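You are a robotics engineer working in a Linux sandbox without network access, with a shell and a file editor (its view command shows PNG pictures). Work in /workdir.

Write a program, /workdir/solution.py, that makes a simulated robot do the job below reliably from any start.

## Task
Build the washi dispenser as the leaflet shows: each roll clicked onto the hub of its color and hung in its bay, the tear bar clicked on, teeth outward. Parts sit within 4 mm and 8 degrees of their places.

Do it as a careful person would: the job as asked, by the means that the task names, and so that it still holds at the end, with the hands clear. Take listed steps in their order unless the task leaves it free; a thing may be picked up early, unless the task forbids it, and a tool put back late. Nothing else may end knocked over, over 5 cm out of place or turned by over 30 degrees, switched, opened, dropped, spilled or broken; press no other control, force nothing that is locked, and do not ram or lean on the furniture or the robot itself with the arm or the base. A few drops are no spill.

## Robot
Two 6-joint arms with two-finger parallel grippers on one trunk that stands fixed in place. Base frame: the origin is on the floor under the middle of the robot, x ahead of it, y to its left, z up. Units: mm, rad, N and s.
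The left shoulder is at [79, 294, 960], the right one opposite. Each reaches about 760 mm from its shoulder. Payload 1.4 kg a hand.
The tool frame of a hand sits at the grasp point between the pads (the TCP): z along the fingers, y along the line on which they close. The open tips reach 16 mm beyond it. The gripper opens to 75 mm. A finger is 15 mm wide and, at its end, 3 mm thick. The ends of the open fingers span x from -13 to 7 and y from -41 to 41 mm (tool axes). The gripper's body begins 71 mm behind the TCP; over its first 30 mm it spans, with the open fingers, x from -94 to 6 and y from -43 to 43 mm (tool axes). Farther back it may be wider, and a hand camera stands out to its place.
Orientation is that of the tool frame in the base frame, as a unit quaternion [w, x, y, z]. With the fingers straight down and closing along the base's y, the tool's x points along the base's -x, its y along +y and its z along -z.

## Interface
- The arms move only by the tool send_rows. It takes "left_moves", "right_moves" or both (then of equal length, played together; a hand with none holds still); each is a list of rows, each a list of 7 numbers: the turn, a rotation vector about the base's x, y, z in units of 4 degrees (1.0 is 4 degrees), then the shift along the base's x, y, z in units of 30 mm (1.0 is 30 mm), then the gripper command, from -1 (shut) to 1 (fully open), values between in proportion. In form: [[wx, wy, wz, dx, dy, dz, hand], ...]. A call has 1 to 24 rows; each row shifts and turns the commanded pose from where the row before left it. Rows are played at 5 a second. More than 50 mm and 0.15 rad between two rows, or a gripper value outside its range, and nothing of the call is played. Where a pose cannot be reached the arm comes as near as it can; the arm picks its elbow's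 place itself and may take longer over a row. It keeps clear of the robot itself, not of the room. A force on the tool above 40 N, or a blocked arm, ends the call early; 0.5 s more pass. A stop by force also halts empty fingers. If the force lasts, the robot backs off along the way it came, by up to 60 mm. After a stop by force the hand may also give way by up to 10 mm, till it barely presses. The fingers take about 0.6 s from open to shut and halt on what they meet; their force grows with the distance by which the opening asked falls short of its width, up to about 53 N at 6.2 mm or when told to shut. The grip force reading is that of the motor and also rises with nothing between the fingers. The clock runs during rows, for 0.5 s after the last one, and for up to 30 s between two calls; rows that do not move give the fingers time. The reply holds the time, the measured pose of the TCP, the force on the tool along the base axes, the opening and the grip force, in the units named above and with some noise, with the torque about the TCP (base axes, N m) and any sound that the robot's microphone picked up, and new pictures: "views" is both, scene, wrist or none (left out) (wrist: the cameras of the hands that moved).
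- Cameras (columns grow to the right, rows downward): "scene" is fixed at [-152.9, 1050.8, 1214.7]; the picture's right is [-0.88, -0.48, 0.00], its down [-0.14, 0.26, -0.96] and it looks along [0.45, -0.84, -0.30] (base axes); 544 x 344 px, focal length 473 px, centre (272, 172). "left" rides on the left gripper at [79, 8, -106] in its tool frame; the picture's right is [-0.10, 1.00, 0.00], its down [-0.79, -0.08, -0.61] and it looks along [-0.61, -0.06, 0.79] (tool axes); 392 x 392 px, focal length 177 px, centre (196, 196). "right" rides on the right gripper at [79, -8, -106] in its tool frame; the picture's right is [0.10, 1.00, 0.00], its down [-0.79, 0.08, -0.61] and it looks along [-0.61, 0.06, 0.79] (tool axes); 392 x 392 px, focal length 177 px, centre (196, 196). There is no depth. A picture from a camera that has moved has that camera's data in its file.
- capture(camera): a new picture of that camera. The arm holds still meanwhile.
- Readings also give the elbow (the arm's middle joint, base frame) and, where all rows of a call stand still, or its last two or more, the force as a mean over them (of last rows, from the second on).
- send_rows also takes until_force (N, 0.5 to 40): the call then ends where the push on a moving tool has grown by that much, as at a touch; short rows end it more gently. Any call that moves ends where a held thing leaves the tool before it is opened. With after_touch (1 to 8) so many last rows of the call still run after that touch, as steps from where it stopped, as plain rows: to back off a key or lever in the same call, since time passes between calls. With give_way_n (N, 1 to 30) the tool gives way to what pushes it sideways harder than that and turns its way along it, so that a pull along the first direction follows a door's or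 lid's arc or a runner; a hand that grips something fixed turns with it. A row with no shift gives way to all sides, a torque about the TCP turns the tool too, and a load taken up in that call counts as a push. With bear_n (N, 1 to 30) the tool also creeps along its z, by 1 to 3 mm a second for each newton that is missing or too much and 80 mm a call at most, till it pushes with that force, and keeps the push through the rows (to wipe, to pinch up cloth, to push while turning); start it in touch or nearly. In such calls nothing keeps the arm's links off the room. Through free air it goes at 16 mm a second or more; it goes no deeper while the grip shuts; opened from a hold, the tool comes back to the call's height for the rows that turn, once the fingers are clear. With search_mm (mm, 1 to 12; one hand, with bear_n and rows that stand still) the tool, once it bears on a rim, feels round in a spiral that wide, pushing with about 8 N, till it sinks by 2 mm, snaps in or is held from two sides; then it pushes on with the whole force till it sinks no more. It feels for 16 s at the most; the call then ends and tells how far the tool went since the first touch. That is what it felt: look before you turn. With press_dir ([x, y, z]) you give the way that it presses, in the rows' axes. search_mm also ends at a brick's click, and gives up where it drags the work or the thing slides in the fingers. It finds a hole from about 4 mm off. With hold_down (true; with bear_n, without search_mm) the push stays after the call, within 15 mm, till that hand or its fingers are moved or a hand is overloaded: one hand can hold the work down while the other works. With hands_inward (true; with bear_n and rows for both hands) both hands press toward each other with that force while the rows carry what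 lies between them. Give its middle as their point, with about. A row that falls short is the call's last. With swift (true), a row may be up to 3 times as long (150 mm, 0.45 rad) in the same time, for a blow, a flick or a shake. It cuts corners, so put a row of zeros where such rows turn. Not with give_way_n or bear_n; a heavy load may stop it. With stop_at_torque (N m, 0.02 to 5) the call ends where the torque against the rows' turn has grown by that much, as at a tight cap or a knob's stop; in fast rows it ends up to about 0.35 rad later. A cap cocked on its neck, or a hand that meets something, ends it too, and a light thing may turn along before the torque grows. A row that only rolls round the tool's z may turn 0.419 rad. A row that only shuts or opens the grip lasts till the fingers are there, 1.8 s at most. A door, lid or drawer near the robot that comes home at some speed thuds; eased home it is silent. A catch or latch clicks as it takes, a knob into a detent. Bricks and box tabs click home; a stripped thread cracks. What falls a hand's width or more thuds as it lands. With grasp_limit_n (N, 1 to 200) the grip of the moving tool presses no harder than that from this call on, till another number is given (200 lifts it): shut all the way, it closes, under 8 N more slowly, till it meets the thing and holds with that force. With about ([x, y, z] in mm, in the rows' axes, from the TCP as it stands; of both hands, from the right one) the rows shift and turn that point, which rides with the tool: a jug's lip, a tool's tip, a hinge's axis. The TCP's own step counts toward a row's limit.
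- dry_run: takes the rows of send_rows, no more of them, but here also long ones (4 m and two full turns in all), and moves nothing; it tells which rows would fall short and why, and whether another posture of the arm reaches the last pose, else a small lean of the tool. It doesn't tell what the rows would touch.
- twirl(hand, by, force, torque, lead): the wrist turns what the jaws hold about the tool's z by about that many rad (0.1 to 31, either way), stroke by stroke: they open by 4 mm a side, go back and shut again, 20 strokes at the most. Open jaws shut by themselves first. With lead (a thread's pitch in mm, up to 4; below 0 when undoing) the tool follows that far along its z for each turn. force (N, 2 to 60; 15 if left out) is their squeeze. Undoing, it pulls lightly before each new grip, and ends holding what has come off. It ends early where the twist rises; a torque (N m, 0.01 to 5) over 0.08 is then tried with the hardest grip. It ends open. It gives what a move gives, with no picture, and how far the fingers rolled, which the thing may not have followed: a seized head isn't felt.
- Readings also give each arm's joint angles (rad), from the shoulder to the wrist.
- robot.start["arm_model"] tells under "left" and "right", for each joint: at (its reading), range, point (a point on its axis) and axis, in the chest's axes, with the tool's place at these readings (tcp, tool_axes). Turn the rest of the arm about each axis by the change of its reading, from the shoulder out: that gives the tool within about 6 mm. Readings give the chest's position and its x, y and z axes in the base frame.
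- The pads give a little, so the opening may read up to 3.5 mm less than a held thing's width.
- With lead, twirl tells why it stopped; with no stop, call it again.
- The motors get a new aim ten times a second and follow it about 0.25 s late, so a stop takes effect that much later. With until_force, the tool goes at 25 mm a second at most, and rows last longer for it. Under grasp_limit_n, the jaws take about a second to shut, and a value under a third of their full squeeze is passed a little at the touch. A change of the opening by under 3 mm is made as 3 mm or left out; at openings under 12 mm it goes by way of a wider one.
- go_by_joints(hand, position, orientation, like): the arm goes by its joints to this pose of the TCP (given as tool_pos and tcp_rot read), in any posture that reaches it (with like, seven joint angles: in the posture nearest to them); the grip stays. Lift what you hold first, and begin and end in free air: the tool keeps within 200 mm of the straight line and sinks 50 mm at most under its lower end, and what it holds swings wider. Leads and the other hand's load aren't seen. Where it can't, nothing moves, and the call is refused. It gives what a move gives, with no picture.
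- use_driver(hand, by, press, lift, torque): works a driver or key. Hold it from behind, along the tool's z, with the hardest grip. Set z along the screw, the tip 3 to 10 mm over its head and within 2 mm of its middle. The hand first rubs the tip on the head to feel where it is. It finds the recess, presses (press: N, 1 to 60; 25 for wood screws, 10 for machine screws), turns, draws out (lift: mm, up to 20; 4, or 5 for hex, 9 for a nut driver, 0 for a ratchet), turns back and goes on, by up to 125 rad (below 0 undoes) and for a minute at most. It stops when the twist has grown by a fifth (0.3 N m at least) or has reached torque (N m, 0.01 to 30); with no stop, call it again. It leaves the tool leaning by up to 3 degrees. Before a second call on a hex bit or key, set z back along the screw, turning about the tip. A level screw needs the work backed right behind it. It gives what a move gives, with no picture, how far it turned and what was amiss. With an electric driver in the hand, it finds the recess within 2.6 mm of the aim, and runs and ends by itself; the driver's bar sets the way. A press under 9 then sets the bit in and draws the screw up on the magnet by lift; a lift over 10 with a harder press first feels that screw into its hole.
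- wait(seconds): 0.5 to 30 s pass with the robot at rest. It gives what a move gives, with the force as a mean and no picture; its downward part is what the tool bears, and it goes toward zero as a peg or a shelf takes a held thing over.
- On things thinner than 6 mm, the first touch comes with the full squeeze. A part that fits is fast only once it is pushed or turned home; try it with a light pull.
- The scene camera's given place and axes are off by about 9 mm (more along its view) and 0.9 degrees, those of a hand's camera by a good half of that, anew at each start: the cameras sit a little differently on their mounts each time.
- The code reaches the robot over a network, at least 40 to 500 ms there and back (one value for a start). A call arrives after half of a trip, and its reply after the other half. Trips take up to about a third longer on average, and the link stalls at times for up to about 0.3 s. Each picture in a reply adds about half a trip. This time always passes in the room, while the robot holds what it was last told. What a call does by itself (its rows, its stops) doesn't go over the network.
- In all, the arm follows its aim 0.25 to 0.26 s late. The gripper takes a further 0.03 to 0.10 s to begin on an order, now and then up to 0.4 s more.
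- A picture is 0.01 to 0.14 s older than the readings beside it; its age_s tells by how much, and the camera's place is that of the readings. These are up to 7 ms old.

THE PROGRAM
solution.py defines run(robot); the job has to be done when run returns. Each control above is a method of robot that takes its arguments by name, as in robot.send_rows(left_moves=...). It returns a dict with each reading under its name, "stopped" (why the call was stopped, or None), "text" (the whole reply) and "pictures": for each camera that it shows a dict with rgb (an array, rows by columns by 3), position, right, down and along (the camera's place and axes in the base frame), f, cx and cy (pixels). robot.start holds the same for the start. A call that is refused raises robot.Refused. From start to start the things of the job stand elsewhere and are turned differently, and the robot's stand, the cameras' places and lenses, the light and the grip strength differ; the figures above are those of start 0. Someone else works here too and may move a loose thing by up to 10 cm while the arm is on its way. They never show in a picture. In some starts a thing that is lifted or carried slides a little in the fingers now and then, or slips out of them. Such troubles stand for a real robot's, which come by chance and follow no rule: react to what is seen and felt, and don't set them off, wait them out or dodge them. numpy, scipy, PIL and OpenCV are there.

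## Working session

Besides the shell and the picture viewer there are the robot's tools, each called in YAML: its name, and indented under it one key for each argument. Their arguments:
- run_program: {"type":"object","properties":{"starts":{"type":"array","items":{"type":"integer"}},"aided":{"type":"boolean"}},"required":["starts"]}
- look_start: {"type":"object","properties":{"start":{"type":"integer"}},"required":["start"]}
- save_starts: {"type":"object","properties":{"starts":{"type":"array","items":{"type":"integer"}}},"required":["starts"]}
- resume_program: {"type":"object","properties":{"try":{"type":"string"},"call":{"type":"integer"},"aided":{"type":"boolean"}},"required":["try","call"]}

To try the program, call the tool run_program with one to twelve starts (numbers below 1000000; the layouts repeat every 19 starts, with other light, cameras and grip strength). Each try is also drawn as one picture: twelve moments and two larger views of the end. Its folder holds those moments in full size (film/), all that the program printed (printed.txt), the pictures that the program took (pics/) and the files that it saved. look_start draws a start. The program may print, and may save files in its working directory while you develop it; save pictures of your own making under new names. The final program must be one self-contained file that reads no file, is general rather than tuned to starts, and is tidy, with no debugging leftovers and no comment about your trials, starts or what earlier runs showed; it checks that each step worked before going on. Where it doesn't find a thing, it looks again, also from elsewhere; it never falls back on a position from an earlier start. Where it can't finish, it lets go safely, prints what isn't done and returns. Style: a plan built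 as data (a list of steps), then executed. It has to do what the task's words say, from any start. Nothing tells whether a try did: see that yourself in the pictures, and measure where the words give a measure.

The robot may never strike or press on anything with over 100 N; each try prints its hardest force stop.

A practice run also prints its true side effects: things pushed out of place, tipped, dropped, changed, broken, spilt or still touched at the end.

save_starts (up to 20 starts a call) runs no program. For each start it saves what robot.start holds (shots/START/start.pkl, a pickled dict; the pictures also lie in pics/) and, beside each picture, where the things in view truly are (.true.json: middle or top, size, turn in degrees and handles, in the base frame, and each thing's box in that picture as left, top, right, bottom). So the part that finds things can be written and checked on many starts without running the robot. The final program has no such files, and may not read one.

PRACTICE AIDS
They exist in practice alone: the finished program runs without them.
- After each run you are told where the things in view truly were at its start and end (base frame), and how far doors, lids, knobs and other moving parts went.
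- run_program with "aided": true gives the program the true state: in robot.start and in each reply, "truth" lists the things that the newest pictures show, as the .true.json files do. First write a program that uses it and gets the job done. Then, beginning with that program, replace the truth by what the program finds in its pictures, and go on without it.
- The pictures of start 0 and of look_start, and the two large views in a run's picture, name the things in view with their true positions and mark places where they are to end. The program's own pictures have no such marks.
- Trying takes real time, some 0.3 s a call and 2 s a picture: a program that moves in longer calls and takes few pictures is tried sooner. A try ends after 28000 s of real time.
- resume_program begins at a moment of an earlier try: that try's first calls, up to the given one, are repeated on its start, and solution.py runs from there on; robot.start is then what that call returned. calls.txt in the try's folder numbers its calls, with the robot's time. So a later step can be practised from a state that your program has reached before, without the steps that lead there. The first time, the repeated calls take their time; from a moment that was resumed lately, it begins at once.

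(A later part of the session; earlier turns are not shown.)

View /workdir/tmp/a.png

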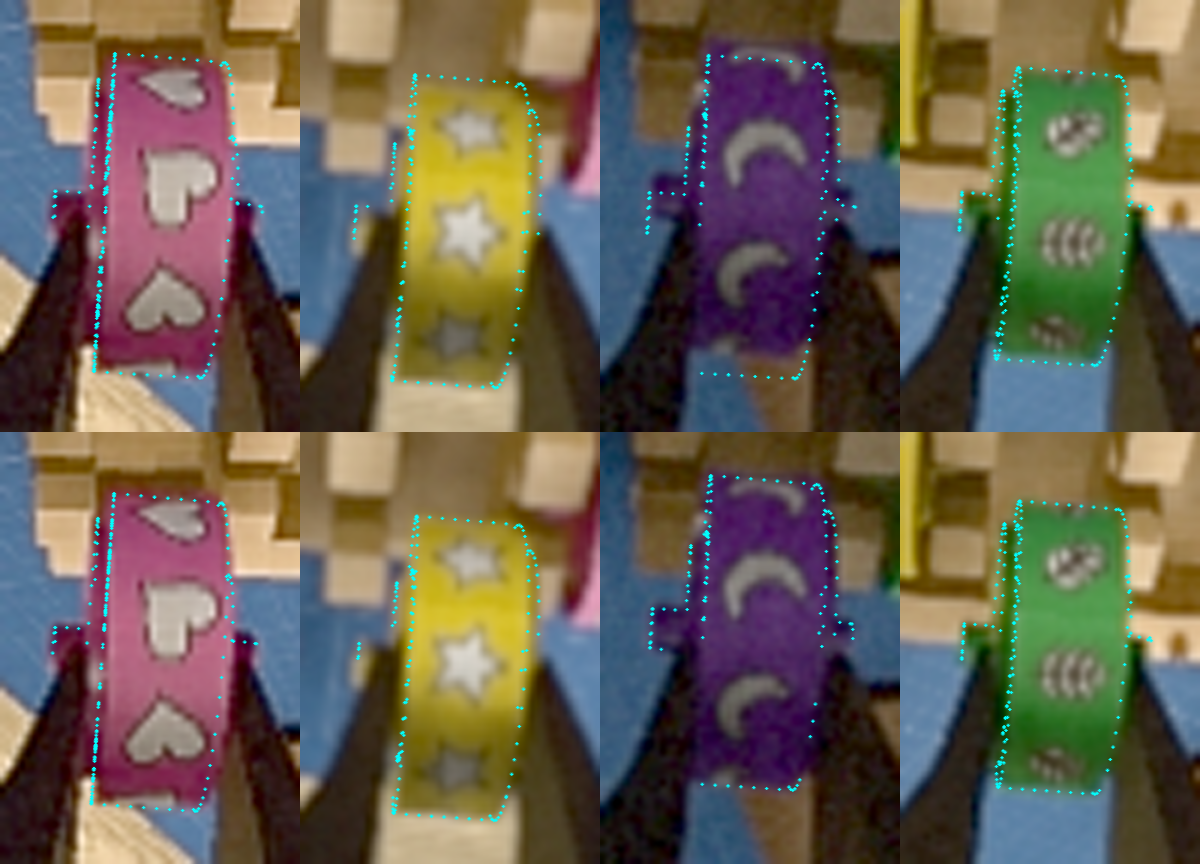

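```bash
cd /workdir; ls; ls src dev; wc -l src/*.py; cat src/10_math.py src/20_picture.py
```

```text
__pycache__
dev
pics
runs
shots
solution.py
src
src_v1
start0
tmp
dev:
base0.py
d.sh
e1.py
e2.py
e3.py
e4.py
e5.py
e6.py
e7.py
ed.py
feas.py
feelset.py
feeltest.py
fing0.py
kin.py
lg.py
mat0.py
mk.sh
mock.py
mont.py
none.py
rec.py
shape0.py
shape1.py
smoke.py
t_find.py
vis0.py

src:
10_math.py
20_picture.py
30_shapes.py
35_parts.py
40_arm.py
50_scene.py
60_bench.py
65_grips.py
70_hands.py
80_job.py
  170 src/10_math.py
  212 src/20_picture.py
  214 src/30_shapes.py
   59 src/35_parts.py
  181 src/40_arm.py
  164 src/50_scene.py
  252 src/60_bench.py
  248 src/65_grips.py
  211 src/70_hands.py
  241 src/80_job.py
 1952 total
import copy
import functools
import itertools
from collections import Counter, namedtuple

import cv2
import numpy as np
from scipy.ndimage import gaussian_filter1d
from scipy.optimize import least_squares
from scipy.spatial import ConvexHull
from scipy.spatial.distance import cdist
from scipy.spatial.transform import Rotation

X, Y, Z = np.eye(3)
inv = np.linalg.inv
norm = np.linalg.norm


class Trouble(Exception):
    """A step did not work out; the caller looks again and retries or gives up."""


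# ---------------------------------------------------------------- poses

def unit(v):
    return v / (norm(v, axis=-1, keepdims=True) + 1e-12)


def turn(v):
    """Rotation matrices of rotation vectors."""
    v = np.asarray(v, float)
    return cv2.Rodrigues(v)[0] if v.ndim == 1 else Rotation.from_rotvec(v).as_matrix()


def turn_of(R):
    return Rotation.from_matrix(R).as_rotvec()


def about(axis, degrees):
    return turn(axis * np.radians(degrees))


def pose(R=None, p=None):
    T = np.eye(4)
    if R is not None:
        T[:3, :3] = R
    if p is not None:
        T[:3, 3] = p
    return T


def apply(T, P):
    return np.asarray(P, float) @ T[:3, :3].T + T[:3, 3]


def apply_all(poses, P):
    poses = np.asarray(poses)
    return P @ poses[:, :3, :3].transpose(0, 2, 1) + poses[:, None, :3, 3]


def shifted(T, d):
    return pose(T[:3, :3], T[:3, 3] + d)


def nudged(T, d):
    """T shifted by d[:3] and turned about its own origin by d[3:], both in world axes."""
    return pose(turn(d[3:]) @ T[:3, :3], T[:3, 3] + d[:3])


def gap(T, T0):
    """The nudge that takes T0 to T."""
    return np.r_[T[:3, 3] - T0[:3, 3], turn_of(T[:3, :3] @ T0[:3, :3].T)]


def spread(mm, degrees):
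    return np.array([mm] * 3 + [np.radians(degrees)] * 3)


def angle_about(axis, a, b):
    """Signed angle from a to b as seen along the axis."""
    along = (a * axis).sum(-1) * (b * axis).sum(-1)
    return np.arctan2((np.cross(a, b) * axis).sum(-1), (a * b).sum(-1) - along)


def heading(v):
    return np.degrees(np.arctan2(v[1], v[0]))


def wrap(degrees):
    return (degrees + 180) % 360 - 180


def aim(yaw, lean=0.0, side=0.0):
    """Hand orientation: camera behind the heading yaw, fingers leaning ahead by lean."""
    return about(Z, yaw) @ about(Y, -lean) @ about(X, side) @ np.diag([-1.0, 1.0, -1.0])


def with_axis(axis, p):
    """A pose at p whose z is the given axis."""
    axis = unit(np.asarray(axis, float))
    x = unit(np.cross(Y if abs(axis[1]) < 0.9 else X, axis))
    return pose(np.c_[x, np.cross(axis, x), axis], p)


# ---------------------------------------------------------------- kinematics

class Chain:
    """One arm's six joints in the base frame, as the robot describes them."""

    JOINTS = [0, 1, 3, 4, 5, 6]

    def __init__(self, start, side):
        model = start["arm_model"][side]
        chest = pose(np.array(start["chest axes"]).T, start["chest position"])
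        self.at = np.array(model["at"])[self.JOINTS]
        self.limits = np.array(model["range"])[self.JOINTS]
        self.points = apply(chest, np.array(model["point"])[self.JOINTS])
        self.axes = unit(np.array(model["axis"])[self.JOINTS] @ chest[:3, :3].T)
        R = turn(turn_of(chest[:3, :3] @ np.array(model["tool_axes"]).T))
        self.tool = pose(R, apply(chest, model["tcp"]))
        p, a = self.points, self.axes
        self.wrist = p[5] + a[5] * ((p[4] - p[5]) @ a[5])

    def forward(self, q):
        """The tool's pose, and the joints' points and axes."""
        T, points, axes = np.eye(4), [], []
        for p, a, angle in zip(self.points, self.axes, q - self.at):
            points.append(T[:3, :3] @ p + T[:3, 3])
            axes.append(T[:3, :3] @ a)
            R = turn(a * angle)
            T = T @ pose(R, p - R @ p)
        return T @ self.tool, np.array(points), np.array(axes)

    def inverse(self, T):
        """Joint angles for a stack of poses, and how far each is from any limit (rad)."""
        p, a = self.points, self.axes
        n = a[1]

        def spin(axis, angle, v):
            return np.einsum("nij,nj->ni", turn(axis * angle[:, None]), v + np.zeros((len(T), 3)))

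        D = T @ inv(self.tool)
        wrist = D[:, :3, :3] @ self.wrist + D[:, :3, 3] - p[0]
        t0 = angle_about(a[0], self.wrist - p[0], wrist)
        wrist = spin(a[0], -t0, wrist) + p[0]
        roll_axis = spin(a[0], -t0, D[:, :3, :3] @ a[5])
        pitch = angle_about(n, np.cross(n, a[5]), np.cross(n, roll_axis))
        t4 = angle_about(a[4], a[5], spin(n, -pitch, roll_axis))
        rest = spin(a[4], -t4, spin(n, -pitch, spin(a[0], -t0, D[:, :3, :3] @ a[4])))
        t5 = angle_about(a[5], a[4], rest)
        reach = wrist + spin(n, pitch, p[3] - self.wrist) - p[1]
        upper, fore = p[2] - p[1], p[3] - p[2]
        cos = ((reach ** 2).sum(1) - upper @ upper - fore @ fore) / (2 * norm(upper) * norm(fore))
        bend = angle_about(n, upper, fore)
        t2 = np.sign(bend) * np.arccos(np.clip(cos, -1, 1)) - bend
        t1 = angle_about(n, upper + spin(n, t2, fore), reach)
        turns = np.c_[t0, t1, t2 * (a[2] @ n), (pitch - t1 - t2) * (a[3] @ n), t4, t5]
        middle = self.limits.mean(1)
        q = (self.at + turns - middle + np.pi) % (2 * np.pi) - np.pi + middle
        room = np.minimum(q - self.limits[:, 0], self.limits[:, 1] - q).min(1)
        stretch = np.arccos(np.clip(cos, -1, 1)) - 0.3 - np.maximum(cos - 1, 0)
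        return q, np.minimum(room, stretch)

    def weight_torques(self, q):
        """Rough gravity torque on each joint (N m); the joints sag in proportion."""
        T, p, a = self.forward(q)
        centres = np.array([(p[1] + p[2]) / 2, (p[2] + p[3]) / 2, p[4], p[5], apply(T, [-40, 0, -90])])
        load = np.array([1.2, 1.0, 0.4, 0.4, 0.7]) * 9.81e-3 * np.triu(np.ones((6, 6)))[:, 1:]
        lever = load @ centres - load.sum(1)[:, None] * p
        return a[:, 1] * lever[:, 0] - a[:, 0] * lever[:, 1]


# ---------------------------------------------------------------- pictures and the mat

MAT = np.array([170.0, 340.0])       # half sizes; the world frame is the middle of the mat's top
GRID = np.array([150.0, 320.0])      # half sizes of the printed grid
MAT_HEIGHT = 748.0
HUES = {"pink": (312, 356, 0.18), "yellow": (40.5, 70, 0.38), "green": (85, 172, 0.18),
        "purple": (255, 308, 0.18), "red": (348, 378, 0.45), "wood": (18, 44, 0.25)}   # from, to, least saturation


def read_at(image, uv, how=cv2.INTER_LINEAR):
    uv = np.asarray(uv, np.float32)
    flat = uv.reshape(-1, 2)
    rows = np.pad(flat, ((0, -len(flat) % 512 + 512), (0, 0))).reshape(-1, 512, 2)
    out = cv2.remap(image, rows, None, how, borderMode=cv2.BORDER_REPLICATE)
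    return out.reshape(-1, *image.shape[2:])[:len(flat)].reshape(uv.shape[:-1] + image.shape[2:])


def camera_reading(data):
    R = np.array([data["right"], data["down"], data["along"]]).T
    return pose(turn(turn_of(R)), data["position"])


class Picture:
    """A camera picture with the camera's pose T in the world frame."""

    def __init__(self, data, T, arm=None):
        if arm:
            self.mount, self.width, self.held, self.hold = arm.mount, arm.width, arm.held, arm.hold
        self.rgb = np.ascontiguousarray(data["rgb"], np.uint8)
        self.f, self.c = data["f"], np.array([data["cx"], data["cy"]]) - 0.5
        self.size = np.array(self.rgb.shape[1::-1])
        self.T, self.located, self.masks = T, False, {}
        self.tone = (self.rgb.astype(np.float32) / 255) ** 1.5
        self.soft = cv2.GaussianBlur(self.rgb.astype(np.float32), (0, 0), 0.7)
        r, g, b = np.moveaxis(self.soft, 2, 0)
        self.blue = (b - r > 0.15 * (b + r + 10)) & (g > 1.15 * r) & (b > 1.05 * g)

    @property
    def eye(self):
        return self.T[:3, 3]

    @property
    def tool(self):
        return self.T @ inv(self.mount)

    def mask(self, colour):
        if colour not in self.masks:
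            hue, saturation, value = np.moveaxis(cv2.cvtColor(self.soft / 255, cv2.COLOR_RGB2HSV), 2, 0)
            low, high, least = HUES[colour]
            self.masks[colour] = ((hue - low) % 360 < high - low) & (saturation > least) & (value > 0.09)
        return self.masks[colour]

    def nearness(self, colour):
        """One on and beside the colour's area, and little farther away."""
        if ("near", colour) not in self.masks:
            away = cv2.distanceTransform((~self.mask(colour)).astype(np.uint8), cv2.DIST_L2, 3).clip(0, 20)
            self.masks["near", colour] = 0.08 + 0.92 * np.exp(-(away / 2.2) ** 2)
        return self.masks["near", colour]

    def placed(self, T):
        """The same picture with its camera's pose given in another frame."""
        other = copy.copy(self)
        other.T = T
        return other

    def project(self, P):
        Q = (np.asarray(P, float) - self.eye) @ self.T[:3, :3]
        return Q[..., :2] / np.maximum(Q[..., 2:], 1.0) * self.f + self.c

    def rays(self, uv):
        d = (np.asarray(uv, float) - self.c) / self.f
        return np.concatenate([d, np.ones(d.shape[:-1] + (1,))], -1) @ self.T[:3, :3].T

    def on_plane(self, uv, z=0.0):
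        d = self.rays(uv)
        return self.eye + d * (z - self.eye[2]) / np.minimum(d[..., 2:], -1e-3)

    def inside(self, uv, border=3):
        return ((uv > border) & (uv < self.size - 1 - border)).all(-1)

    def pixels(self):
        return np.dstack(np.meshgrid(np.arange(self.size[0]), np.arange(self.size[1])))

    def homography(self, T):
        K = np.array([[self.f, 0, self.c[0]], [0, self.f, self.c[1]], [0, 0, 1]])
        return K @ inv(T)[:3][:, [0, 1, 3]]


class MatFinder:
    """Finds a picture's camera pose from the mat's outline and its printed grid.

    A mark is a pixel known to lie on the line where one world axis has a given value."""

    def __init__(self, pic):
        self.pic = pic
        self.pure = cv2.erode(pic.blue.astype(np.uint8), np.ones((5, 5))).astype(np.float32)
        level = np.log(pic.rgb.sum(2, dtype=np.float32) + 30)
        mean = cv2.GaussianBlur(level * self.pure, (0, 0), 2.5)
        mean /= cv2.GaussianBlur(self.pure, (0, 0), 2.5) + 1e-4
        self.ridges = np.clip(level - mean, -0.1, 0.15) * self.pure

    def outline(self, margin):
        """Pixels, with normals, where the blue area's hull meets the table."""
        pic = self.pic
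        near = (np.abs(pic.on_plane(pic.pixels())[..., :2]) < MAT + margin).all(2)
        mask = cv2.morphologyEx((pic.blue & near).astype(np.uint8), cv2.MORPH_OPEN, np.ones((3, 3)))
        found = cv2.findContours(mask, cv2.RETR_EXTERNAL, cv2.CHAIN_APPROX_NONE)[0]
        found = [c for c in found if cv2.contourArea(c) > 300]
        if not found:
            return np.zeros((0, 2)), np.zeros((0, 2))
        hull = cv2.convexHull(np.vstack(found))
        P = np.vstack(found)[::2, 0].astype(float)
        P = P[[cv2.pointPolygonTest(hull, (u, v), True) < 2 for u, v in P]]
        warmth = pic.soft[..., 0] - pic.soft[..., 2]
        smooth = cv2.GaussianBlur(warmth, (0, 0), 1.5)
        N = unit(read_at(np.dstack([cv2.Sobel(smooth, -1, 1, 0), cv2.Sobel(smooth, -1, 0, 1)]), P))
        Q = P[:, None] + np.arange(-2.5, 3.51, 0.25)[:, None] * N[:, None]
        profile = read_at(warmth, Q)
        half = (profile[:, :1] + profile[:, -1:]) / 2
        offset = 0.25 * np.clip((half - profile) / 4 + 0.5, 0, 1).sum(1) - 2.3
        keep = pic.inside(Q, 1).all(1) & (profile[:, -1] > 15)
        return (P + offset[:, None] * N)[keep], N[keep]

    def outline_marks(self, P, N, sigma):
        W = self.pic.on_plane(P)
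        along = self.pic.on_plane(P + N[:, ::-1] * [-1, 1]) - W
        axis = (np.abs(along[:, 0]) > np.abs(along[:, 1])).astype(int)
        return np.c_[P, axis, np.sign(W[np.arange(len(W)), axis]) * MAT[axis], np.full(len(P), sigma)]

    def grid_marks(self, period, length):
        """One mark for each stretch of each grid line, from the picture seen from straight above."""
        pic, half = self.pic, GRID + 10
        H = pic.homography(pic.T) @ np.array([[0.5, 0, -half[0]], [0, 0.5, -half[1]], [0, 0, 1]])
        coords = [np.arange(-h, h, 0.5) for h in half]
        size = (len(coords[0]), len(coords[1]))
        seen = H[2, 0] * np.arange(size[0]) + H[2, 1] * np.arange(size[1])[:, None] + H[2, 2] > 20
        seen &= (np.abs(coords[0]) < GRID[0] + 5) & (np.abs(coords[1]) < GRID[1] + 5)[:, None]
        ridges, pure = (cv2.warpPerspective(im, H, size, flags=cv2.INTER_LINEAR | cv2.WARP_INVERSE_MAP) * seen
                        for im in (self.ridges, self.pure))
        marks, n, reach = [], 2 * length, int(2 * min(0.45 * period, 9.5))
        for axis, lines in enumerate([np.arange(-GRID[0], GRID[0] + 1, period), np.arange(GRID[1], -GRID[1] - 1, -period)]):
            bands = size[1 - axis] // n
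            value, weight = ((im.T if axis else im)[:bands * n].reshape(bands, n, -1) for im in (ridges, pure))
            total = weight.sum(1) + 1e-3
            middle = (weight * coords[1 - axis][:bands * n].reshape(bands, n, 1)).sum(1) / total
            column = (2 * (lines + half[axis])).astype(int)
            window = gaussian_filter1d(value.sum(1) / total, 1.2, axis=1)[:, column[:, None] + np.arange(-reach, reach + 1)]
            best = np.clip(window.argmax(2), 1, 2 * reach - 1)
            a, b, c = (np.take_along_axis(window, (best + o)[..., None], 2)[..., 0] for o in (-1, 0, 1))
            offset = 0.5 * (best - reach + 0.5 * (a - c) / np.minimum(a - 2 * b + c, -1e-9))
            band, line = np.nonzero((b > 0.012) & (b > a) & (b > c) & (total[:, column] > n / 2))
            W = np.zeros((len(band), 3))
            W[:, axis], W[:, 1 - axis] = lines[line] + offset[band, line], middle[band, column[line]]
            sigma = np.clip(0.02 / b[band, line], 0.3, 2) * (1 if period == 10 else 2)
            marks.append(np.c_[pic.project(W), np.full(len(W), axis), lines[line], sigma])
        return np.vstack(marks)

    def misses(self, T, marks):
        H = inv(self.pic.homography(T))
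        line = H[marks[:, 2].astype(int)] - marks[:, 3:4] * H[2]
        return ((line[:, :2] * marks[:, :2]).sum(1) + line[:, 2]) / norm(line[:, :2], axis=1)

    def settle(self, marks, guess, doubt, scale):
        """Moves the camera to fit the marks; returns the information matrix of its pose."""
        steps = spread(0.01, 0.005)
        for _ in range(3):
            T = self.pic.T
            r = self.misses(T, marks)
            J = np.array([self.misses(nudged(T, d), marks) - r for d in np.diag(steps)]).T / steps
            w = 1 / (1 + (r / scale) ** 2) ** 2 / marks[:, 4] ** 2
            info = J.T @ (J * w[:, None]) + np.diag(doubt ** -2)
            self.pic.T = nudged(T, -np.linalg.solve(info, J.T @ (w * r) + gap(T, guess) / doubt ** 2))
        return info

    def locate(self, doubt):
        """Refines the picture's pose from a guess that is good to about doubt; None if it can't."""
        guess, rough = self.pic.T, doubt[0] > 4
        P, N = self.outline(70 if rough else 25)
        stages = [(50, 30, 6), (50, 30, 3), (50, 30, 1.5), (10, 20, 1), (10, 20, 0.6)]
        if rough and len(P):
            for scale in (40, 20, 10, 5, 2):
                self.settle(self.outline_marks(P, N, max(2, scale / 2)), guess, doubt, scale)
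        for period, length, scale in stages:
            grid = self.grid_marks(period, length)
            info = self.settle(np.r_[grid, self.outline_marks(P, N, 2.0)], guess, doubt, scale)
        hits = np.abs(self.misses(self.pic.T, grid)) < 0.5
        plausible = (np.abs(gap(self.pic.T, guess)) < 4 * doubt).all()
        if doubt[0] > 10:
            border = self.outline_marks(P, N, 2.0)
            met = border[np.abs(self.misses(self.pic.T, border)) < 1.5, 2]
            plausible &= min(np.sum(met == 0), np.sum(met == 1)) > 12
        if hits.sum() < 40 or hits.mean() < 0.7 or not plausible:
            self.pic.T = guess
            return None
        self.pic.located = True
        return info


def rough_mat_place(start):
    """Where the mat's middle lies in the base frame, from the blue in the first pictures."""
    xs, ys = np.arange(100, 900, 5.0), np.arange(-750, 750, 5.0)
    W = np.dstack(np.meshgrid(xs, ys, indexing="ij") + (np.full((len(xs), len(ys)), MAT_HEIGHT),))
    votes = np.zeros(W.shape[:2], np.float32)
    for data in start["pictures"].values():
        pic = Picture(data, camera_reading(data))
        wood = (pic.soft[..., 0] > 1.15 * pic.soft[..., 2]) & (pic.soft[..., 0] > 70)
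        uv = pic.project(W)
        votes += read_at(pic.blue - 0.7 * wood.astype(np.float32), uv) * pic.inside(uv)
    score = cv2.blur(votes, (int(MAT[1] * 0.4), int(MAT[0] * 0.4)))
    return W[np.unravel_index(score.argmax(), score.shape)]
```

```bash
cd /workdir; cat src/30_shapes.py src/35_parts.py
```

```text
# ---------------------------------------------------------------- shapes

def box(xs, ys, zs):
    return np.array(list(itertools.product(xs, ys, zs)), float)


def prism(profile, xs):
    return np.array([(x, y, z) for x in xs for y, z in profile], float)


def rectangle(ys, zs):
    return [(ys[0], zs[0]), (ys[1], zs[0]), (ys[1], zs[1]), (ys[0], zs[1])]


def line(a, b, step=3.0):
    """Rows of a point and a direction along a straight edge."""
    a, b = np.array(a, float), np.array(b, float)
    t = np.linspace(0, 1, max(1, int(norm(b - a) / step)) + 2)[1:-1, None]
    return np.c_[a + t * (b - a), np.tile(unit(b - a), (len(t), 1))]


def prism_lines(profile, xs):
    sides = list(zip(profile, profile[1:] + profile[:1]))
    return ([line((x, *a), (x, *b)) for x in xs for a, b in sides]
            + [line((xs[0], *a), (xs[1], *a)) for a in profile])


def circle(r, z, centre=(0, 0), count=None):
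    a = np.linspace(0, 2 * np.pi, count or max(12, int(2.5 * r)), endpoint=False)
    return np.c_[centre[0] + r * np.cos(a), centre[1] + r * np.sin(a), z + 0 * a, -np.sin(a), np.cos(a), 0 * a]


def lathe(*circles):
    return np.vstack([circle(r, z, count=16)[:, :3] for r, z in circles])


def ring(radii, zs):
    corners = np.array([circle(r, z, count=16)[:, :3] for r in radii for z in zs])
    return [np.r_[corners[:, i], corners[:, i - 1]] for i in range(16)]


class Shape:
    """Convex blocks, the edges that show on them, and round walls (radius, foot, top) about z."""

    def __init__(self, blocks, edges=(), walls=()):
        self.blocks, self.walls = blocks, walls
        self.edges = np.vstack([np.zeros((0, 6)), *edges])
        faces = [np.unique(ConvexHull(b).equations.round(4), axis=0) for b in blocks]
        self.faces = np.array([np.resize(f, (max(map(len, faces)), 4)) for f in faces], np.float32)
        self.corners = np.vstack(blocks)
        self.bounds = np.array([self.corners.min(0), self.corners.max(0)])

    def skin(self):
        """Points all over the blocks' edges, for finding how near the shape comes to another."""
        points = [self.corners]
        for block in self.blocks:
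            for i, j in {tuple(sorted(pair)) for f in ConvexHull(block).simplices for pair in itertools.combinations(f, 2)}:
                length = norm(block[i] - block[j])
                if length > 8:
                    points.append(line(block[i], block[j], 6 if length < 45 else 18)[:, :3])
        points = np.vstack(points)
        return points[np.unique((points / 4).round(), axis=0, return_index=True)[1]]

    def heights(self, P):
        flat = self.faces.reshape(-1, 4)
        return (np.asarray(P, np.float32) @ flat[:, :3].T + flat[:, 3]).reshape(-1, *self.faces.shape[:2])

    def distance(self, P):
        """At most the distance of each point from the shape; below zero inside."""
        d = np.maximum(self.bounds[0] - P, P - self.bounds[1]).max(-1)
        near = d < 25
        d[near] = np.maximum(d[near], self.heights(P[near]).max(2).min(1))
        return d

    def between(self, P, eye):
        """A quick test whether the shape can be in the way at all."""
        return bool(((np.maximum(P.max(0), eye) > self.bounds[0]) & (np.minimum(P.min(0), eye) < self.bounds[1])).all())

    def hides(self, P, eye, grow=-0.4):
        start, end = self.heights(P) - grow, self.heights(eye) - grow
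        t = start / np.where(start == end, 1e-9, start - end)
        enter = np.where(start > end, t, 0).max(2).clip(0)
        leave = np.where(start <= end, np.where(start == end, -start * 1e9, t), 1).min(2).clip(None, 1)
        return (enter < leave).any(1)

    def outline(self, eye):
        """The edges that show from the eye."""
        edges = [self.edges]
        for r, foot, top in self.walls:
            for sign in (-1, 1):
                a = np.arctan2(eye[1], eye[0]) + sign * np.arccos(min(1, r / (norm(eye[:2]) + 1e-6)))
                edges.append(line((r * np.cos(a), r * np.sin(a), foot), (r * np.cos(a), r * np.sin(a), top), 2))
        edges = np.vstack(edges)
        return edges[~self.hides(edges[:, :3], eye)]

    def paint(self, pic, T):
        mask = np.zeros(pic.size[::-1], np.uint8)
        for block in self.blocks:
            W = apply(T, block)
            if ((W - pic.eye) @ pic.T[:3, 2]).min() > 10:
                cv2.fillConvexPoly(mask, cv2.convexHull((pic.project(W) * 8).round().astype(np.int32)), 1, shift=3)
        return mask > 0


TIP = 16.0
FINGER = [(TIP, -6.9, 5.8, 2.8), (-10, -30.3, 5.6, 7.5), (-40, -57.4, 5.9, 19.7), (-71, -94, 6, 28)]


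@functools.lru_cache(None)
def fingers(opening):
    """Both fingers in the tool frame; FINGER lists a finger's z, back, front and thickness."""
    blocks, edges = [], []
    for s in (-1, 1):
        cuts = [box((back, front), (s * (opening / 2 + 0.05 * (TIP - z) - 0.1), s * (opening / 2 + thick)), (z,))
                for z, back, front, thick in FINGER]
        blocks += [np.r_[a, b] for a, b in zip(cuts, cuts[1:])]
        edges += [line(cuts[0][0], cuts[0][2], 5), line(cuts[0][0], cuts[1][0]), line(cuts[0][3], cuts[1][3]),
                  line(cuts[1][0], (cuts[1][0] + cuts[2][0]) / 2), line(cuts[1][3], cuts[2][3])]
    return Shape(blocks, edges)


@functools.lru_cache(None)
def hand(opening):
    """The fingers with the gripper's body, the wrist, and the camera on its stick."""
    wide = max(45, opening / 2 + 30)
    return Shape(fingers(opening).blocks + [
        box((-94, 6), (-wide, wide), (-100, -71)), box((-88, 0), (-42, 42), (-190, -100)),
        box((62, 96), (-24, 24), (-128, -92)), box((0, 70), (-15, 15), (-150, -115))])


# ---------------------------------------------------------------- fitting shapes to pictures

Fit = namedtuple("Fit", "T support info")


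def find_edges(pic, uv, N, reach, colour):
    """For each pixel, how far along its normal the likeliest edge (of that colour) lies, and how strong it is."""
    t = np.arange(-reach - 2, reach + 2.1, 0.5)
    Q = uv[:, None] + t[:, None] * N[:, None]
    along = (N[:, ::-1] * [-1, 1])[:, None]
    profile = read_at(pic.tone, np.array([Q - along, Q, Q + along]), cv2.INTER_CUBIC).mean(0)
    slope = norm(gaussian_filter1d(profile, 0.9, axis=1, order=1), axis=2)
    slope /= np.sqrt(profile.mean((1, 2)) + 0.03)[:, None]
    a, b, c = slope[:, 2:-4], slope[:, 3:-3], slope[:, 4:-2]
    peaks = b * (b >= a) * (b > c)
    if colour:
        peaks = np.minimum(peaks, 0.1) * read_at(pic.nearness(colour), Q[:, 3:-3]) + 0.02 * peaks
    best = np.arange(len(uv)), (np.sqrt(peaks) * np.exp(-0.5 * (t[3:-3] / reach) ** 2)).argmax(1)
    a, b, c = a[best], b[best], c[best]
    offset = t[3:-3][best[1]] + 0.25 * np.clip((a - c) / np.minimum(a - 2 * b + c, -1e-9), -1, 1)
    return offset, np.clip((peaks[best] - 0.01) / 0.05, 0, 1)


def edge_rows(pic, edges, T, reach, colour=None):
    """Per edge point: how a nudge of T moves it across itself in the picture, its miss, its edge's strength,
    and its share, which is small where the points crowd."""
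    W = apply(T, edges[:, :3])
    uv = pic.project(W)
    N = unit(pic.project(W + 0.1 * edges[:, 3:] @ T[:3, :3].T) - uv)[:, ::-1] * [-1, 1]
    depth = (W - pic.eye) @ pic.T[:3, 2]
    seen = pic.inside(uv, 4) & (depth > 15)
    if not seen.any():
        return np.zeros((0, 9))
    W, uv, N, depth = W[seen], uv[seen], N[seen], depth[seen]
    G = np.c_[N * pic.f, -(N * (uv - pic.c)).sum(1)] @ pic.T[:3, :3].T / depth[:, None]
    share = 1 / np.maximum(0, 1 - cdist(uv, uv) / 2.5).sum(1)
    return np.c_[G, np.cross(W - T[:3, 3], G), np.transpose(find_edges(pic, uv, N, reach, colour)), share]


def fit(outline, T, pics, doubt, reaches=(3, 2, 1.5, 1, 1), guess=None, colour=None):
    """Moves T, within about doubt of the guess, till the edges that outline(pic, T) gives meet the pictures'."""
    guess = T if guess is None else guess
    prior = np.diag(doubt ** -2.0) if doubt.ndim == 1 else inv(doubt)
    for reach in reaches:
        rows = np.vstack([edge_rows(pic, outline(pic, T), T, reach, colour) for pic in pics])
        if len(rows) < 12:
            return Fit(T, 0.0, prior)
        J, (miss, strength, share) = rows[:, :6], rows[:, 6:].T
        trust = 10 * share * min(1, 40 * len(pics) / share.sum())
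        step = np.zeros(6)
        for scale in (reach, reach / 2, reach / 3, reach / 3):
            w = trust * strength / (1 + ((miss - J @ step) / scale) ** 2) ** 2
            info = J.T @ (J * w[:, None]) + prior
            step = np.linalg.solve(info, J.T @ (w * miss) - prior @ gap(T, guess))
        T = nudged(T, step)
    return Fit(T, np.average(strength / (1 + ((miss - J @ step) / 0.6) ** 2), weights=share), info)


def find_mount(pics, nominal):
    """The camera's true pose in the tool frame, from the fingers' outline in its pictures."""
    pics = [pic.placed(nominal) for pic in pics]

    def outline(pic, T):
        return fingers(round(pic.width)).edges

    shifts = box(np.arange(-16, 17), np.arange(-16, 17), (0,))[:, :2]
    grown = np.arange(0.86, 1.15, 0.02)
    contrast = 0
    for pic in pics:
        level = np.log(pic.soft.sum(2) + 40)
        edges = outline(pic, None)
        uv = pic.project(edges[:, :3])
        N = unit(pic.project(edges[:, :3] + 0.1 * edges[:, 3:]) - uv)[:, ::-1] * [-1, 1]
        N *= np.sign(N[:, :1] * edges[:, 1:2] * (np.abs(edges[:, 1:2]) - pic.width / 2 - 2.5))
        Q = (uv - pic.c) * grown[:, None, None, None] + pic.c + shifts[:, None]
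        contrast += np.clip(read_at(level, Q + 2 * N) - read_at(level, Q - 2 * N), -0.5, 0.5).mean(2)
    size, shift = np.unravel_index(np.argmax(contrast), contrast.shape)
    reach = norm(nominal[:3, 3] - TIP * Z) / grown[size]
    T = pose(p=nominal[:3, :3] @ np.r_[shifts[shift] * reach / pics[0].f, reach * (1 - grown[size])])
    found = fit(outline, T, pics, spread(6, 0.5), guess=np.eye(4))
    return inv(found.T) @ nominal, found.support


# ---------------------------------------------------------------- the parts

BAY_PITCH, DIVIDER_TOP = 31.0, 52.0
AXLE = np.array([0.0, 10.0, 40.0])      # of a hung hub, in the stand's frame
RAIL = np.array([0.0, -42.0, 32.0])     # middle of the rail's top, between its pegs
PEG = 50.0
HOLDER_TOP, HOLE = 8.5, 40.0
SEAT = HOLDER_TOP + 9.5                 # height of a hub's middle in the holder


def make_hub(drum=14.1, flange=18.5, face=12.2, shoulder=7.3, top=9.6, stub=2.9):
    blocks = [lathe((flange, -9.5), (flange, -7.5)), lathe((drum, -7.5), (drum, shoulder), (face, top)),
              lathe((stub, -14.5), (stub, 14.5))]
    rims = [(flange, -9.5), (flange, -7.5), (drum, -7.5), (drum, shoulder), (face, top), (stub, 14.5), (stub, -14.5)]
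    return Shape(blocks, [circle(r, z) for r, z in rims],
                 [(drum, -7.5, shoulder), (stub, top, 14.5), (stub, -14.5, -9.5)])


def make_roll(outer=22.05, core=14.3, half=7.5):
    return Shape(ring((core, outer), (-half, half)), [circle(r, z) for r in (core, outer) for z in (-half, half)],
                 [(outer, -half, half)])


def make_wheel(hub, roll):
    return Shape(hub.blocks + [lathe((22, -7.5), (22, 7.5))], [hub.edges, roll.edges], hub.walls + roll.walls)


def make_bar(length=67.0, back=7.0, front=-5.8, teeth=-10.2, height=8.3, hole=2.6, peg=PEG):
    body = rectangle((front, back), (0, height))
    edges = prism_lines(body, (-length, length)) + [line((-length, teeth, height), (length, teeth, height))]
    blade = box((-length, length), (teeth, front), (height - 1, height))
    return Shape([prism(body, (-length, length)), blade], edges + [circle(hole, height, (x, 0)) for x in (-peg, peg)])


def make_stand():
    base, rail = rectangle((-50, 50), (4, 14)), rectangle((RAIL[1] - 7, RAIL[1] + 7), (14, RAIL[2]))
    blocks = [prism(base, (-71, 71)), prism(rail, (-67, 67))]
    edges = prism_lines(base, (-71, 71)) + prism_lines(rail, (-67, 67))
    half = [(33.8, 14), (18, DIVIDER_TOP), (6.9, DIVIDER_TOP), (4, 47), (4, 36)]
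    left, right = ([(AXLE[1] + s * y, z) for y, z in half] for s in (-1, 1))
    for x in BAY_PITCH * np.arange(-2, 3):
        xs = (x - 5, x + 5)
        blocks += [prism(side + [(side[-1][0], 14)], xs) for side in (left, right)]
        blocks.append(box(xs, (AXLE[1] - 6, AXLE[1] + 6), (10, 36)))
        edges += prism_lines(left + right[::-1], xs)
    return Shape(blocks + [box((-60, 60), (-40, 40), (0, 4))], edges)


def make_holder(half=66.0, top=HOLDER_TOP, hole=4.0, apart=HOLE):
    plate = rectangle((-half, half), (0, top))
    holes = [circle(hole, top, c[:2], 24) for c in box((-apart, apart), (-apart, apart), (0,))]
    return Shape([prism(plate, (-half, half))], prism_lines(plate, (-half, half)) + holes)


HUB, ROLL, BAR, STAND, HOLDER = make_hub(), make_roll(), make_bar(), make_stand(), make_holder()
WHEEL = make_wheel(HUB, ROLL)
DISPENSER = Shape(STAND.blocks + [prism(circle(22, 0, AXLE[1:], 12)[:, :2], (-57, 57))])
```

```bash
cd /workdir; cat src/40_arm.py src/50_scene.py
```

```text
# ---------------------------------------------------------------- an arm

FULL_OPENING = 75.0


class Arm:
    """One arm, moved in the world frame.

    The readings come from the motors, so each located picture refines a model of their error:
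    joint offsets and sag, the camera's mount and the mat's place before the robot."""

    DOUBT = np.r_[[0.04] * 6, [1e-5, 0.004, 0.004, 0.01, 0.01, 1e-5], spread(0.7, 0.4),
                  [15, 15, 6, 0.003, 0.003, 0.04]]

    def __init__(self, robot, side, mat_place):
        self.robot, self.side = robot, side
        self.chain = Chain(robot.start, side)
        self.mat_place = pose(p=mat_place)
        self.snapped = False        # set when a fit is heard to go home
        self.take(robot.start)
        self.command, self.trim = self.reading, np.zeros(6)
        self.opening = FULL_OPENING
        self.bear(None, None)
        first = robot.start["pictures"][side]
        self.mount = self.nominal_mount = inv(self.command) @ camera_reading(first)
        self.mount = find_mount([Picture(first, None, self)], self.nominal_mount)[0]
        self.model, self.sightings = np.zeros(24), []
        self.last_fix = self.why = None

    # ---- what the arm knows of itself

    def take(self, reply):
        self.reply = reply
        self.snapped |= any(sound in str(reply.get("heard")) for sound in ("snap", "click"))
        w, x, y, z = reply[self.side + "_tcp_rot"]
        self.reading = pose(Rotation.from_quat([x, y, z, w]).as_matrix(), reply[self.side + "_tool_pos"])

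    def bear(self, thing, hold):
        """Notes the thing in the fingers and its pose in the tool frame: as last seen, and since its last slide."""
        self.held, self.hold, self.settled_hold = thing, hold, hold

    @property
    def width(self):
        return self.reply[self.side + "_width"]

    @property
    def force(self):
        return np.array(self.reply.get(self.side + "_mean force", self.reply[self.side + "_wrist_force"]))

    def state(self, reading):
        q = self.chain.inverse(reading[None])[0][0]
        return q, self.chain.weight_torques(q), inv(self.chain.forward(q)[0]) @ reading

    def modelled_camera(self, state, m):
        q, torques, rest = state
        tool = self.chain.forward(q + m[:6] + m[6:12] * torques)[0] @ rest
        return inv(nudged(self.mat_place, m[18:])) @ tool @ self.mount @ nudged(np.eye(4), m[12:18])

    def camera_at(self, reading):
        T = self.modelled_camera(self.state(reading), self.model)
        if self.last_fix is None:
            return T
        away = norm(gap(reading, self.last_fix[0]) / spread(200, 50))
        return nudged(T, self.last_fix[1] * np.exp(-away ** 2))

    def tool_at(self, reading):
        return self.camera_at(reading) @ inv(self.mount)

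    @property
    def tool(self):
        return self.tool_at(self.reading)

    @property
    def to_base(self):
        return nudged(self.mat_place, self.model[18:])

    @property
    def shoulder(self):
        return apply(inv(self.to_base), self.chain.points[0])

    def reading_for(self, T):
        """What the readings say when the tool truly is at T."""
        reading = self.to_base @ T
        for _ in range(4):
            reading = reading @ inv(self.tool_at(reading)) @ T
        return reading

    def room(self, poses):
        """How far the joints stay from their limits at each of these tool poses (rad)."""
        q, room = self.chain.inverse(self.to_base @ np.asarray(poses))
        q = q - self.model[:6]
        return np.minimum(room, np.minimum(q - self.chain.limits[:, 0], self.chain.limits[:, 1] - q).min(1))

    def learn(self, reading, T, info):
        noise = inv(info) + np.diag(spread(0.8, 0.15) ** 2)
        self.sightings.append((self.state(reading), T, np.linalg.cholesky(inv(noise)).T))
        count = len(self.sightings)
        if count < 12 or (count < 60 and count % 6 == 0):
            def misfit(m):
                seen = [weight @ gap(T, self.modelled_camera(s, m)) for s, T, weight in self.sightings]
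                return np.concatenate(seen + [m / self.DOUBT])
            self.model = least_squares(misfit, self.model, x_scale=self.DOUBT, loss="soft_l1", f_scale=2, max_nfev=4).x
        self.last_fix = reading, gap(T, self.modelled_camera(self.state(reading), self.model))

    def look(self, data=None):
        """A picture from this hand, located on the mat if enough of that shows."""
        if data is None:
            data = self.robot.capture(camera=self.side)["pictures"][self.side]
        self.reading = reading = camera_reading(data) @ inv(self.nominal_mount)
        pic = Picture(data, self.camera_at(reading), self)
        known = len(self.sightings)
        info = MatFinder(pic).locate(spread(2, 0.5) if known > 4 else spread(8, 2) if known else spread(15, 3))
        if info is not None:
            self.learn(reading, pic.T, info)
        return pic

    # ---- moving

    def send(self, steps, **options):
        """Plays nudges of the commanded pose; tells whether all of them were played."""
        grip = float(np.clip(2 * self.opening / FULL_OPENING - 1, -1, 1))
        for first in range(0, len(steps), 24):
            part = steps[first:first + 24]
            rows = [[*map(float, d[3:] / np.radians(4)), *map(float, d[:3] / 30), grip] for d in part]
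            self.take(self.robot.send_rows(**{self.side + "_moves": rows}, views="none", **options))
            self.why = self.reply["stopped"] or next((v for k, v in self.reply.items() if "out of reach" in k), None)
            if self.why:
                self.command, self.trim = self.reading, np.zeros(6)
                return False
            for d in part:
                self.command = nudged(self.command, d)
        return True

    def follow(self, poses, step=30.0, **options):
        """Moves the tool through these poses; a repeated pose is a pause."""
        steps, last = [], self.command
        for T in poses:
            target = nudged(self.reading_for(T), self.trim)
            d, last = gap(target, last), target
            count = max(1, int(np.ceil(max(norm(d[:3]) / step, norm(d[3:]) / min(0.005 * step, 0.14)))))
            steps += [d / count] * count
        return self.send(steps, **options)

    def go(self, poses, step=30.0):
        if not self.follow(poses, step):
            raise Trouble("the %s hand was stopped on its way: %s" % (self.side, self.why))

    def way(self, A, B):
        """Tool poses from A to B with the joints turning evenly, but no lower than the straight line."""
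        a, b = self.chain.inverse(self.to_base @ np.array([A, B]))[0]
        count = int(max(norm(A[:3, 3] - B[:3, 3]) / 22, np.abs(a - b).sum() / 0.15)) + 1
        poses = []
        for t in np.arange(1, count) / count:
            T = inv(self.to_base) @ self.chain.forward(a + t * (b - a))[0]
            T[2, 3] = max(T[2, 3], A[2, 3] + t * (B[2, 3] - A[2, 3]))
            poses.append(T)
        return poses + [B]

    def settle(self, T, within=0.5, tries=4):
        """In free air: goes to T and makes up for what the soft joints fall short."""
        self.go([T], step=12)
        for _ in range(tries):
            if norm(gap(T, self.tool) / spread(within, within * 0.7)) < 1:
                break
            self.trim = self.trim + 0.7 * gap(T, self.tool)
            self.go([T])

    def grip(self, opening, rest=3, **options):
        self.opening = opening
        return self.send([np.zeros(6)] * rest, **options)

    def radial(self, p):
        return heading(np.asarray(p) - self.shoulder)

    def vantage(self, target, yaw, lean, distance):
        """The tool pose from which the camera sees the target well clear of the fingers."""
        R = aim(yaw, lean)
        sight = R @ about(Y, -15) @ Z
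        return pose(R, np.asarray(target) - sight * distance - R @ self.mount[:3, 3])


# ---------------------------------------------------------------- finding things

CELL = 3.0
FIELD = np.dstack(np.meshgrid(np.arange(-240, 241, CELL), np.arange(-420, 421, CELL), indexing="ij"))
LYING = np.array([30, 30, 0.05, 1e-4, 1e-4, 0.5])     # doubt of a thing known to lie flat
ANYHOW = np.array([30, 30, 10, 0.5, 0.5, 0.5])
FLIP = pose(about(X, 180))


class Thing:
    def __init__(self, name, colour, shape):
        self.name, self.colour, self.shape = name, colour, shape
        self.T = None           # its pose in the world, once it has been seen
        self.sure = False       # whether the pictures since have borne that pose out
        self.missing = True     # whether it has to be looked for before the work goes on

    @property
    def p(self):
        return self.T[:3, 3]

    @property
    def round(self):
        return self.shape in (HUB, ROLL, WHEEL)


def field_at(z):
    return np.dstack([FIELD, np.full(FIELD.shape[:2], z)])


@functools.lru_cache(None)
def template(shape, yaw, z):
    """The shape's cut at height z as positive weights, with a negative rim around it."""
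    reach = np.arange(-30, 31) * CELL if shape in (STAND, BAR, HOLDER) else np.arange(-11, 12) * CELL
    d = shape.distance(box(reach, reach, (z,)) @ about(Z, yaw)).reshape(len(reach), -1)
    inside, rim = d < 0, (d > 3) & (d < 12)
    return (inside / inside.sum() - 0.5 * rim / rim.sum()).astype(np.float32)


class Sight:
    """Finds one thing in a set of pictures.

    Others are the shapes, with poses, that may hide it; twins are those of its colour that it must not be taken for."""

    def __init__(self, thing, pics, others, twins=()):
        self.thing, self.shape, self.pics, self.others, self.twins = thing, thing.shape, pics, others, list(twins)

    def in_hand(self, pic):
        load = [(pic.held.shape, pic.tool @ pic.hold)] if pic.held not in (None, self.thing) else []
        return [(fingers(round(pic.width)), pic.tool)] + load

    def outline(self, pic, T):
        edges = self.shape.outline(apply(inv(T), pic.eye))
        W = apply(T, edges[:, :3])
        seen = pic.project(W)[:, 1] < 250
        for shape, place in self.others + self.in_hand(pic):
            eye, P = apply(inv(place), pic.eye), apply(inv(place), W[seen])
            if len(P) and shape.between(P, eye):
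                seen[seen] = ~shape.hides(P, eye, -0.4 if shape in (STAND, HOLDER) else 1.2)
        return edges[seen]

    def open_view(self, pic):
        view = ~np.any([shape.paint(pic, T) for shape, T in self.in_hand(pic) + self.twins], 0)
        view[250:] = False
        return cv2.erode(view.astype(np.uint8), np.ones((5, 5))) > 0

    def votes(self, z):
        """How well the pictures agree that the thing's colour is there, over the table at height z."""
        total, count = 0, 0.3
        for pic in self.pics:
            colour = pic.mask(self.thing.colour).astype(np.float32)
            if self.thing.colour == "wood":
                ground = pic.on_plane(pic.pixels())[..., :2]
                colour *= 0.35 + 0.65 * (np.abs(ground) < MAT).all(2)
            W = field_at(z)
            uv = pic.project(W)
            seen = read_at(self.open_view(pic).astype(np.float32), uv) * pic.inside(uv)
            seen *= np.minimum(1, 300 / norm(W - pic.eye, axis=2)) ** 3
            total, count = total + seen * read_at(colour, uv), count + seen
        votes = (total / count).astype(np.float32)
        if self.shape is STAND:
            for shape, place in self.others:
                if shape is HOLDER:
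                    votes[shape.distance(apply(inv(place), field_at(5))) < 3] *= 0.35
        return votes

    def spots(self, count):
        """The likeliest rough poses."""
        cuts, heights, yaws = {
            HUB: ((-8.5, 0, 7), (14.5, 22, 37), (0,)), ROLL: ((6,), (7.5, 22), (0,)), WHEEL: ((0,), (14.5, 22, 40, 60), (0,)),
            BAR: ((7,), (0, 32), range(0, 180, 3)), STAND: ((11, 28, 47), (0,), range(0, 360, 5)),
            HOLDER: ((8,), (0,), range(-45, 45, 3))}[self.shape]
        votes = functools.lru_cache(None)(self.votes)
        layers = list(itertools.product(heights, yaws))
        scores = np.array([sum(cv2.filter2D(votes(z + cut), -1, template(self.shape, yaw, cut)) for cut in cuts)
                           for z, yaw in layers]) / len(cuts)
        found = []
        while len(found) < count and scores.max() > 0.12:
            layer, i, j = np.unravel_index(scores.argmax(), scores.shape)
            found.append(pose(about(Z, layers[layer][1]), [*FIELD[i, j], layers[layer][0]]))
            scores[:, norm(FIELD - FIELD[i, j], axis=2) < (25 if self.thing.round else 8)] = 0
        return found

    def overlap(self, T):
        """How well the thing's silhouette at T and its colour's area cover each other."""
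        both, either = 0, 1
        for pic in self.pics:
            body = self.shape.paint(pic, T)
            if not body.any():
                continue
            near = (cv2.dilate(body.astype(np.uint8), np.ones((9, 9))) > 0) & self.open_view(pic)
            for shape, place in self.others:
                if shape is not HOLDER and norm(place[:3, 3] - pic.eye) < norm(T[:3, 3] - pic.eye):
                    near &= ~shape.paint(pic, place)
            colour = pic.mask(self.thing.colour) & near
            both, either = both + (colour & body).sum(), either + (colour | body & near).sum()
        return both / either

    def best_pictures(self, T):
        pics = [pic for pic in self.pics if pic.inside(pic.project(T[:3, 3]), -30)]
        return sorted(pics, key=lambda pic: -len(self.outline(pic, T)) / norm(pic.eye - T[:3, 3]))[:3]

    def refine(self, T, doubt, reaches=(4, 3, 2, 1.5, 1, 1)):
        """The fitted pose and its quality, from 0 to 1."""
        pics = self.best_pictures(T)
        if not pics:
            return T, 0.0
        found = fit(self.outline, T, pics, doubt, reaches, colour=self.thing.round and self.thing.colour)
        return found.T, np.sqrt(found.support * Sight(self.thing, pics, self.others, self.twins).overlap(found.T))

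    def whiteness(self, T):
        """How much brighter the bar's blade shows than the same strip behind its back."""
        strips = [apply(T, line((-60, y, 8.5), (60, y, 8.5))[:, :3]) for y in (-8.2, 9.2)]
        return sum(np.median(np.subtract(*(read_at(pic.soft, pic.project(P)).min(1) for P in strips)))
                   for pic in self.best_pictures(T))

    def refine_at_rest(self, T):
        """Tries the ways in which the thing may lie near T, the usual ones first."""
        p = T[:3, 3]
        if not self.thing.round:
            both = [self.refine(T @ pose(about(Z, a)), LYING) for a in (0, 180)]
            return max(both, key=lambda found: self.whiteness(found[0]) if self.shape is BAR else found[1])
        floor = -self.shape.bounds[0, 2]
        levels = (floor, floor + HOLDER_TOP) if self.shape is ROLL else (floor, SEAT, floor + HOLDER_TOP)
        flat = max((self.refine(pose(p=[*p[:2], z]), LYING) for z in levels), key=lambda found: found[1])
        best = flat[0], flat[1] + 0.03
        for tilts, enough in (((0, 18), 1 if self.shape is HUB else 0.6), ((55, 90, 125, 162), 0.65)):
            if best[1] < enough:
                axes = [about(Z, a) @ about(Y, tilt) @ Z for tilt in tilts for a in range(0, 360 if tilt else 1, 60)]
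                middle = best[0][:3, 3] if best[1] > 0.55 else p
                best = max([best] + [self.refine(with_axis(axis, middle), ANYHOW) for axis in axes], key=lambda found: found[1])
        return best

    def search(self):
        """The best pose and its quality, looking everywhere."""
        spots = self.spots(3) if self.pics else []
        tries = [self.refine(T, ANYHOW) if self.thing.round else self.refine_at_rest(T) for T in spots]
        T, quality = max(tries, key=lambda found: found[1], default=(None, 0.0))
        if self.thing.round and quality > 0.25:
            T, quality = self.refine_at_rest(T)
            if self.shape is ROLL and T[2, 2] < 0:
                T = T @ FLIP
        return T, quality
```

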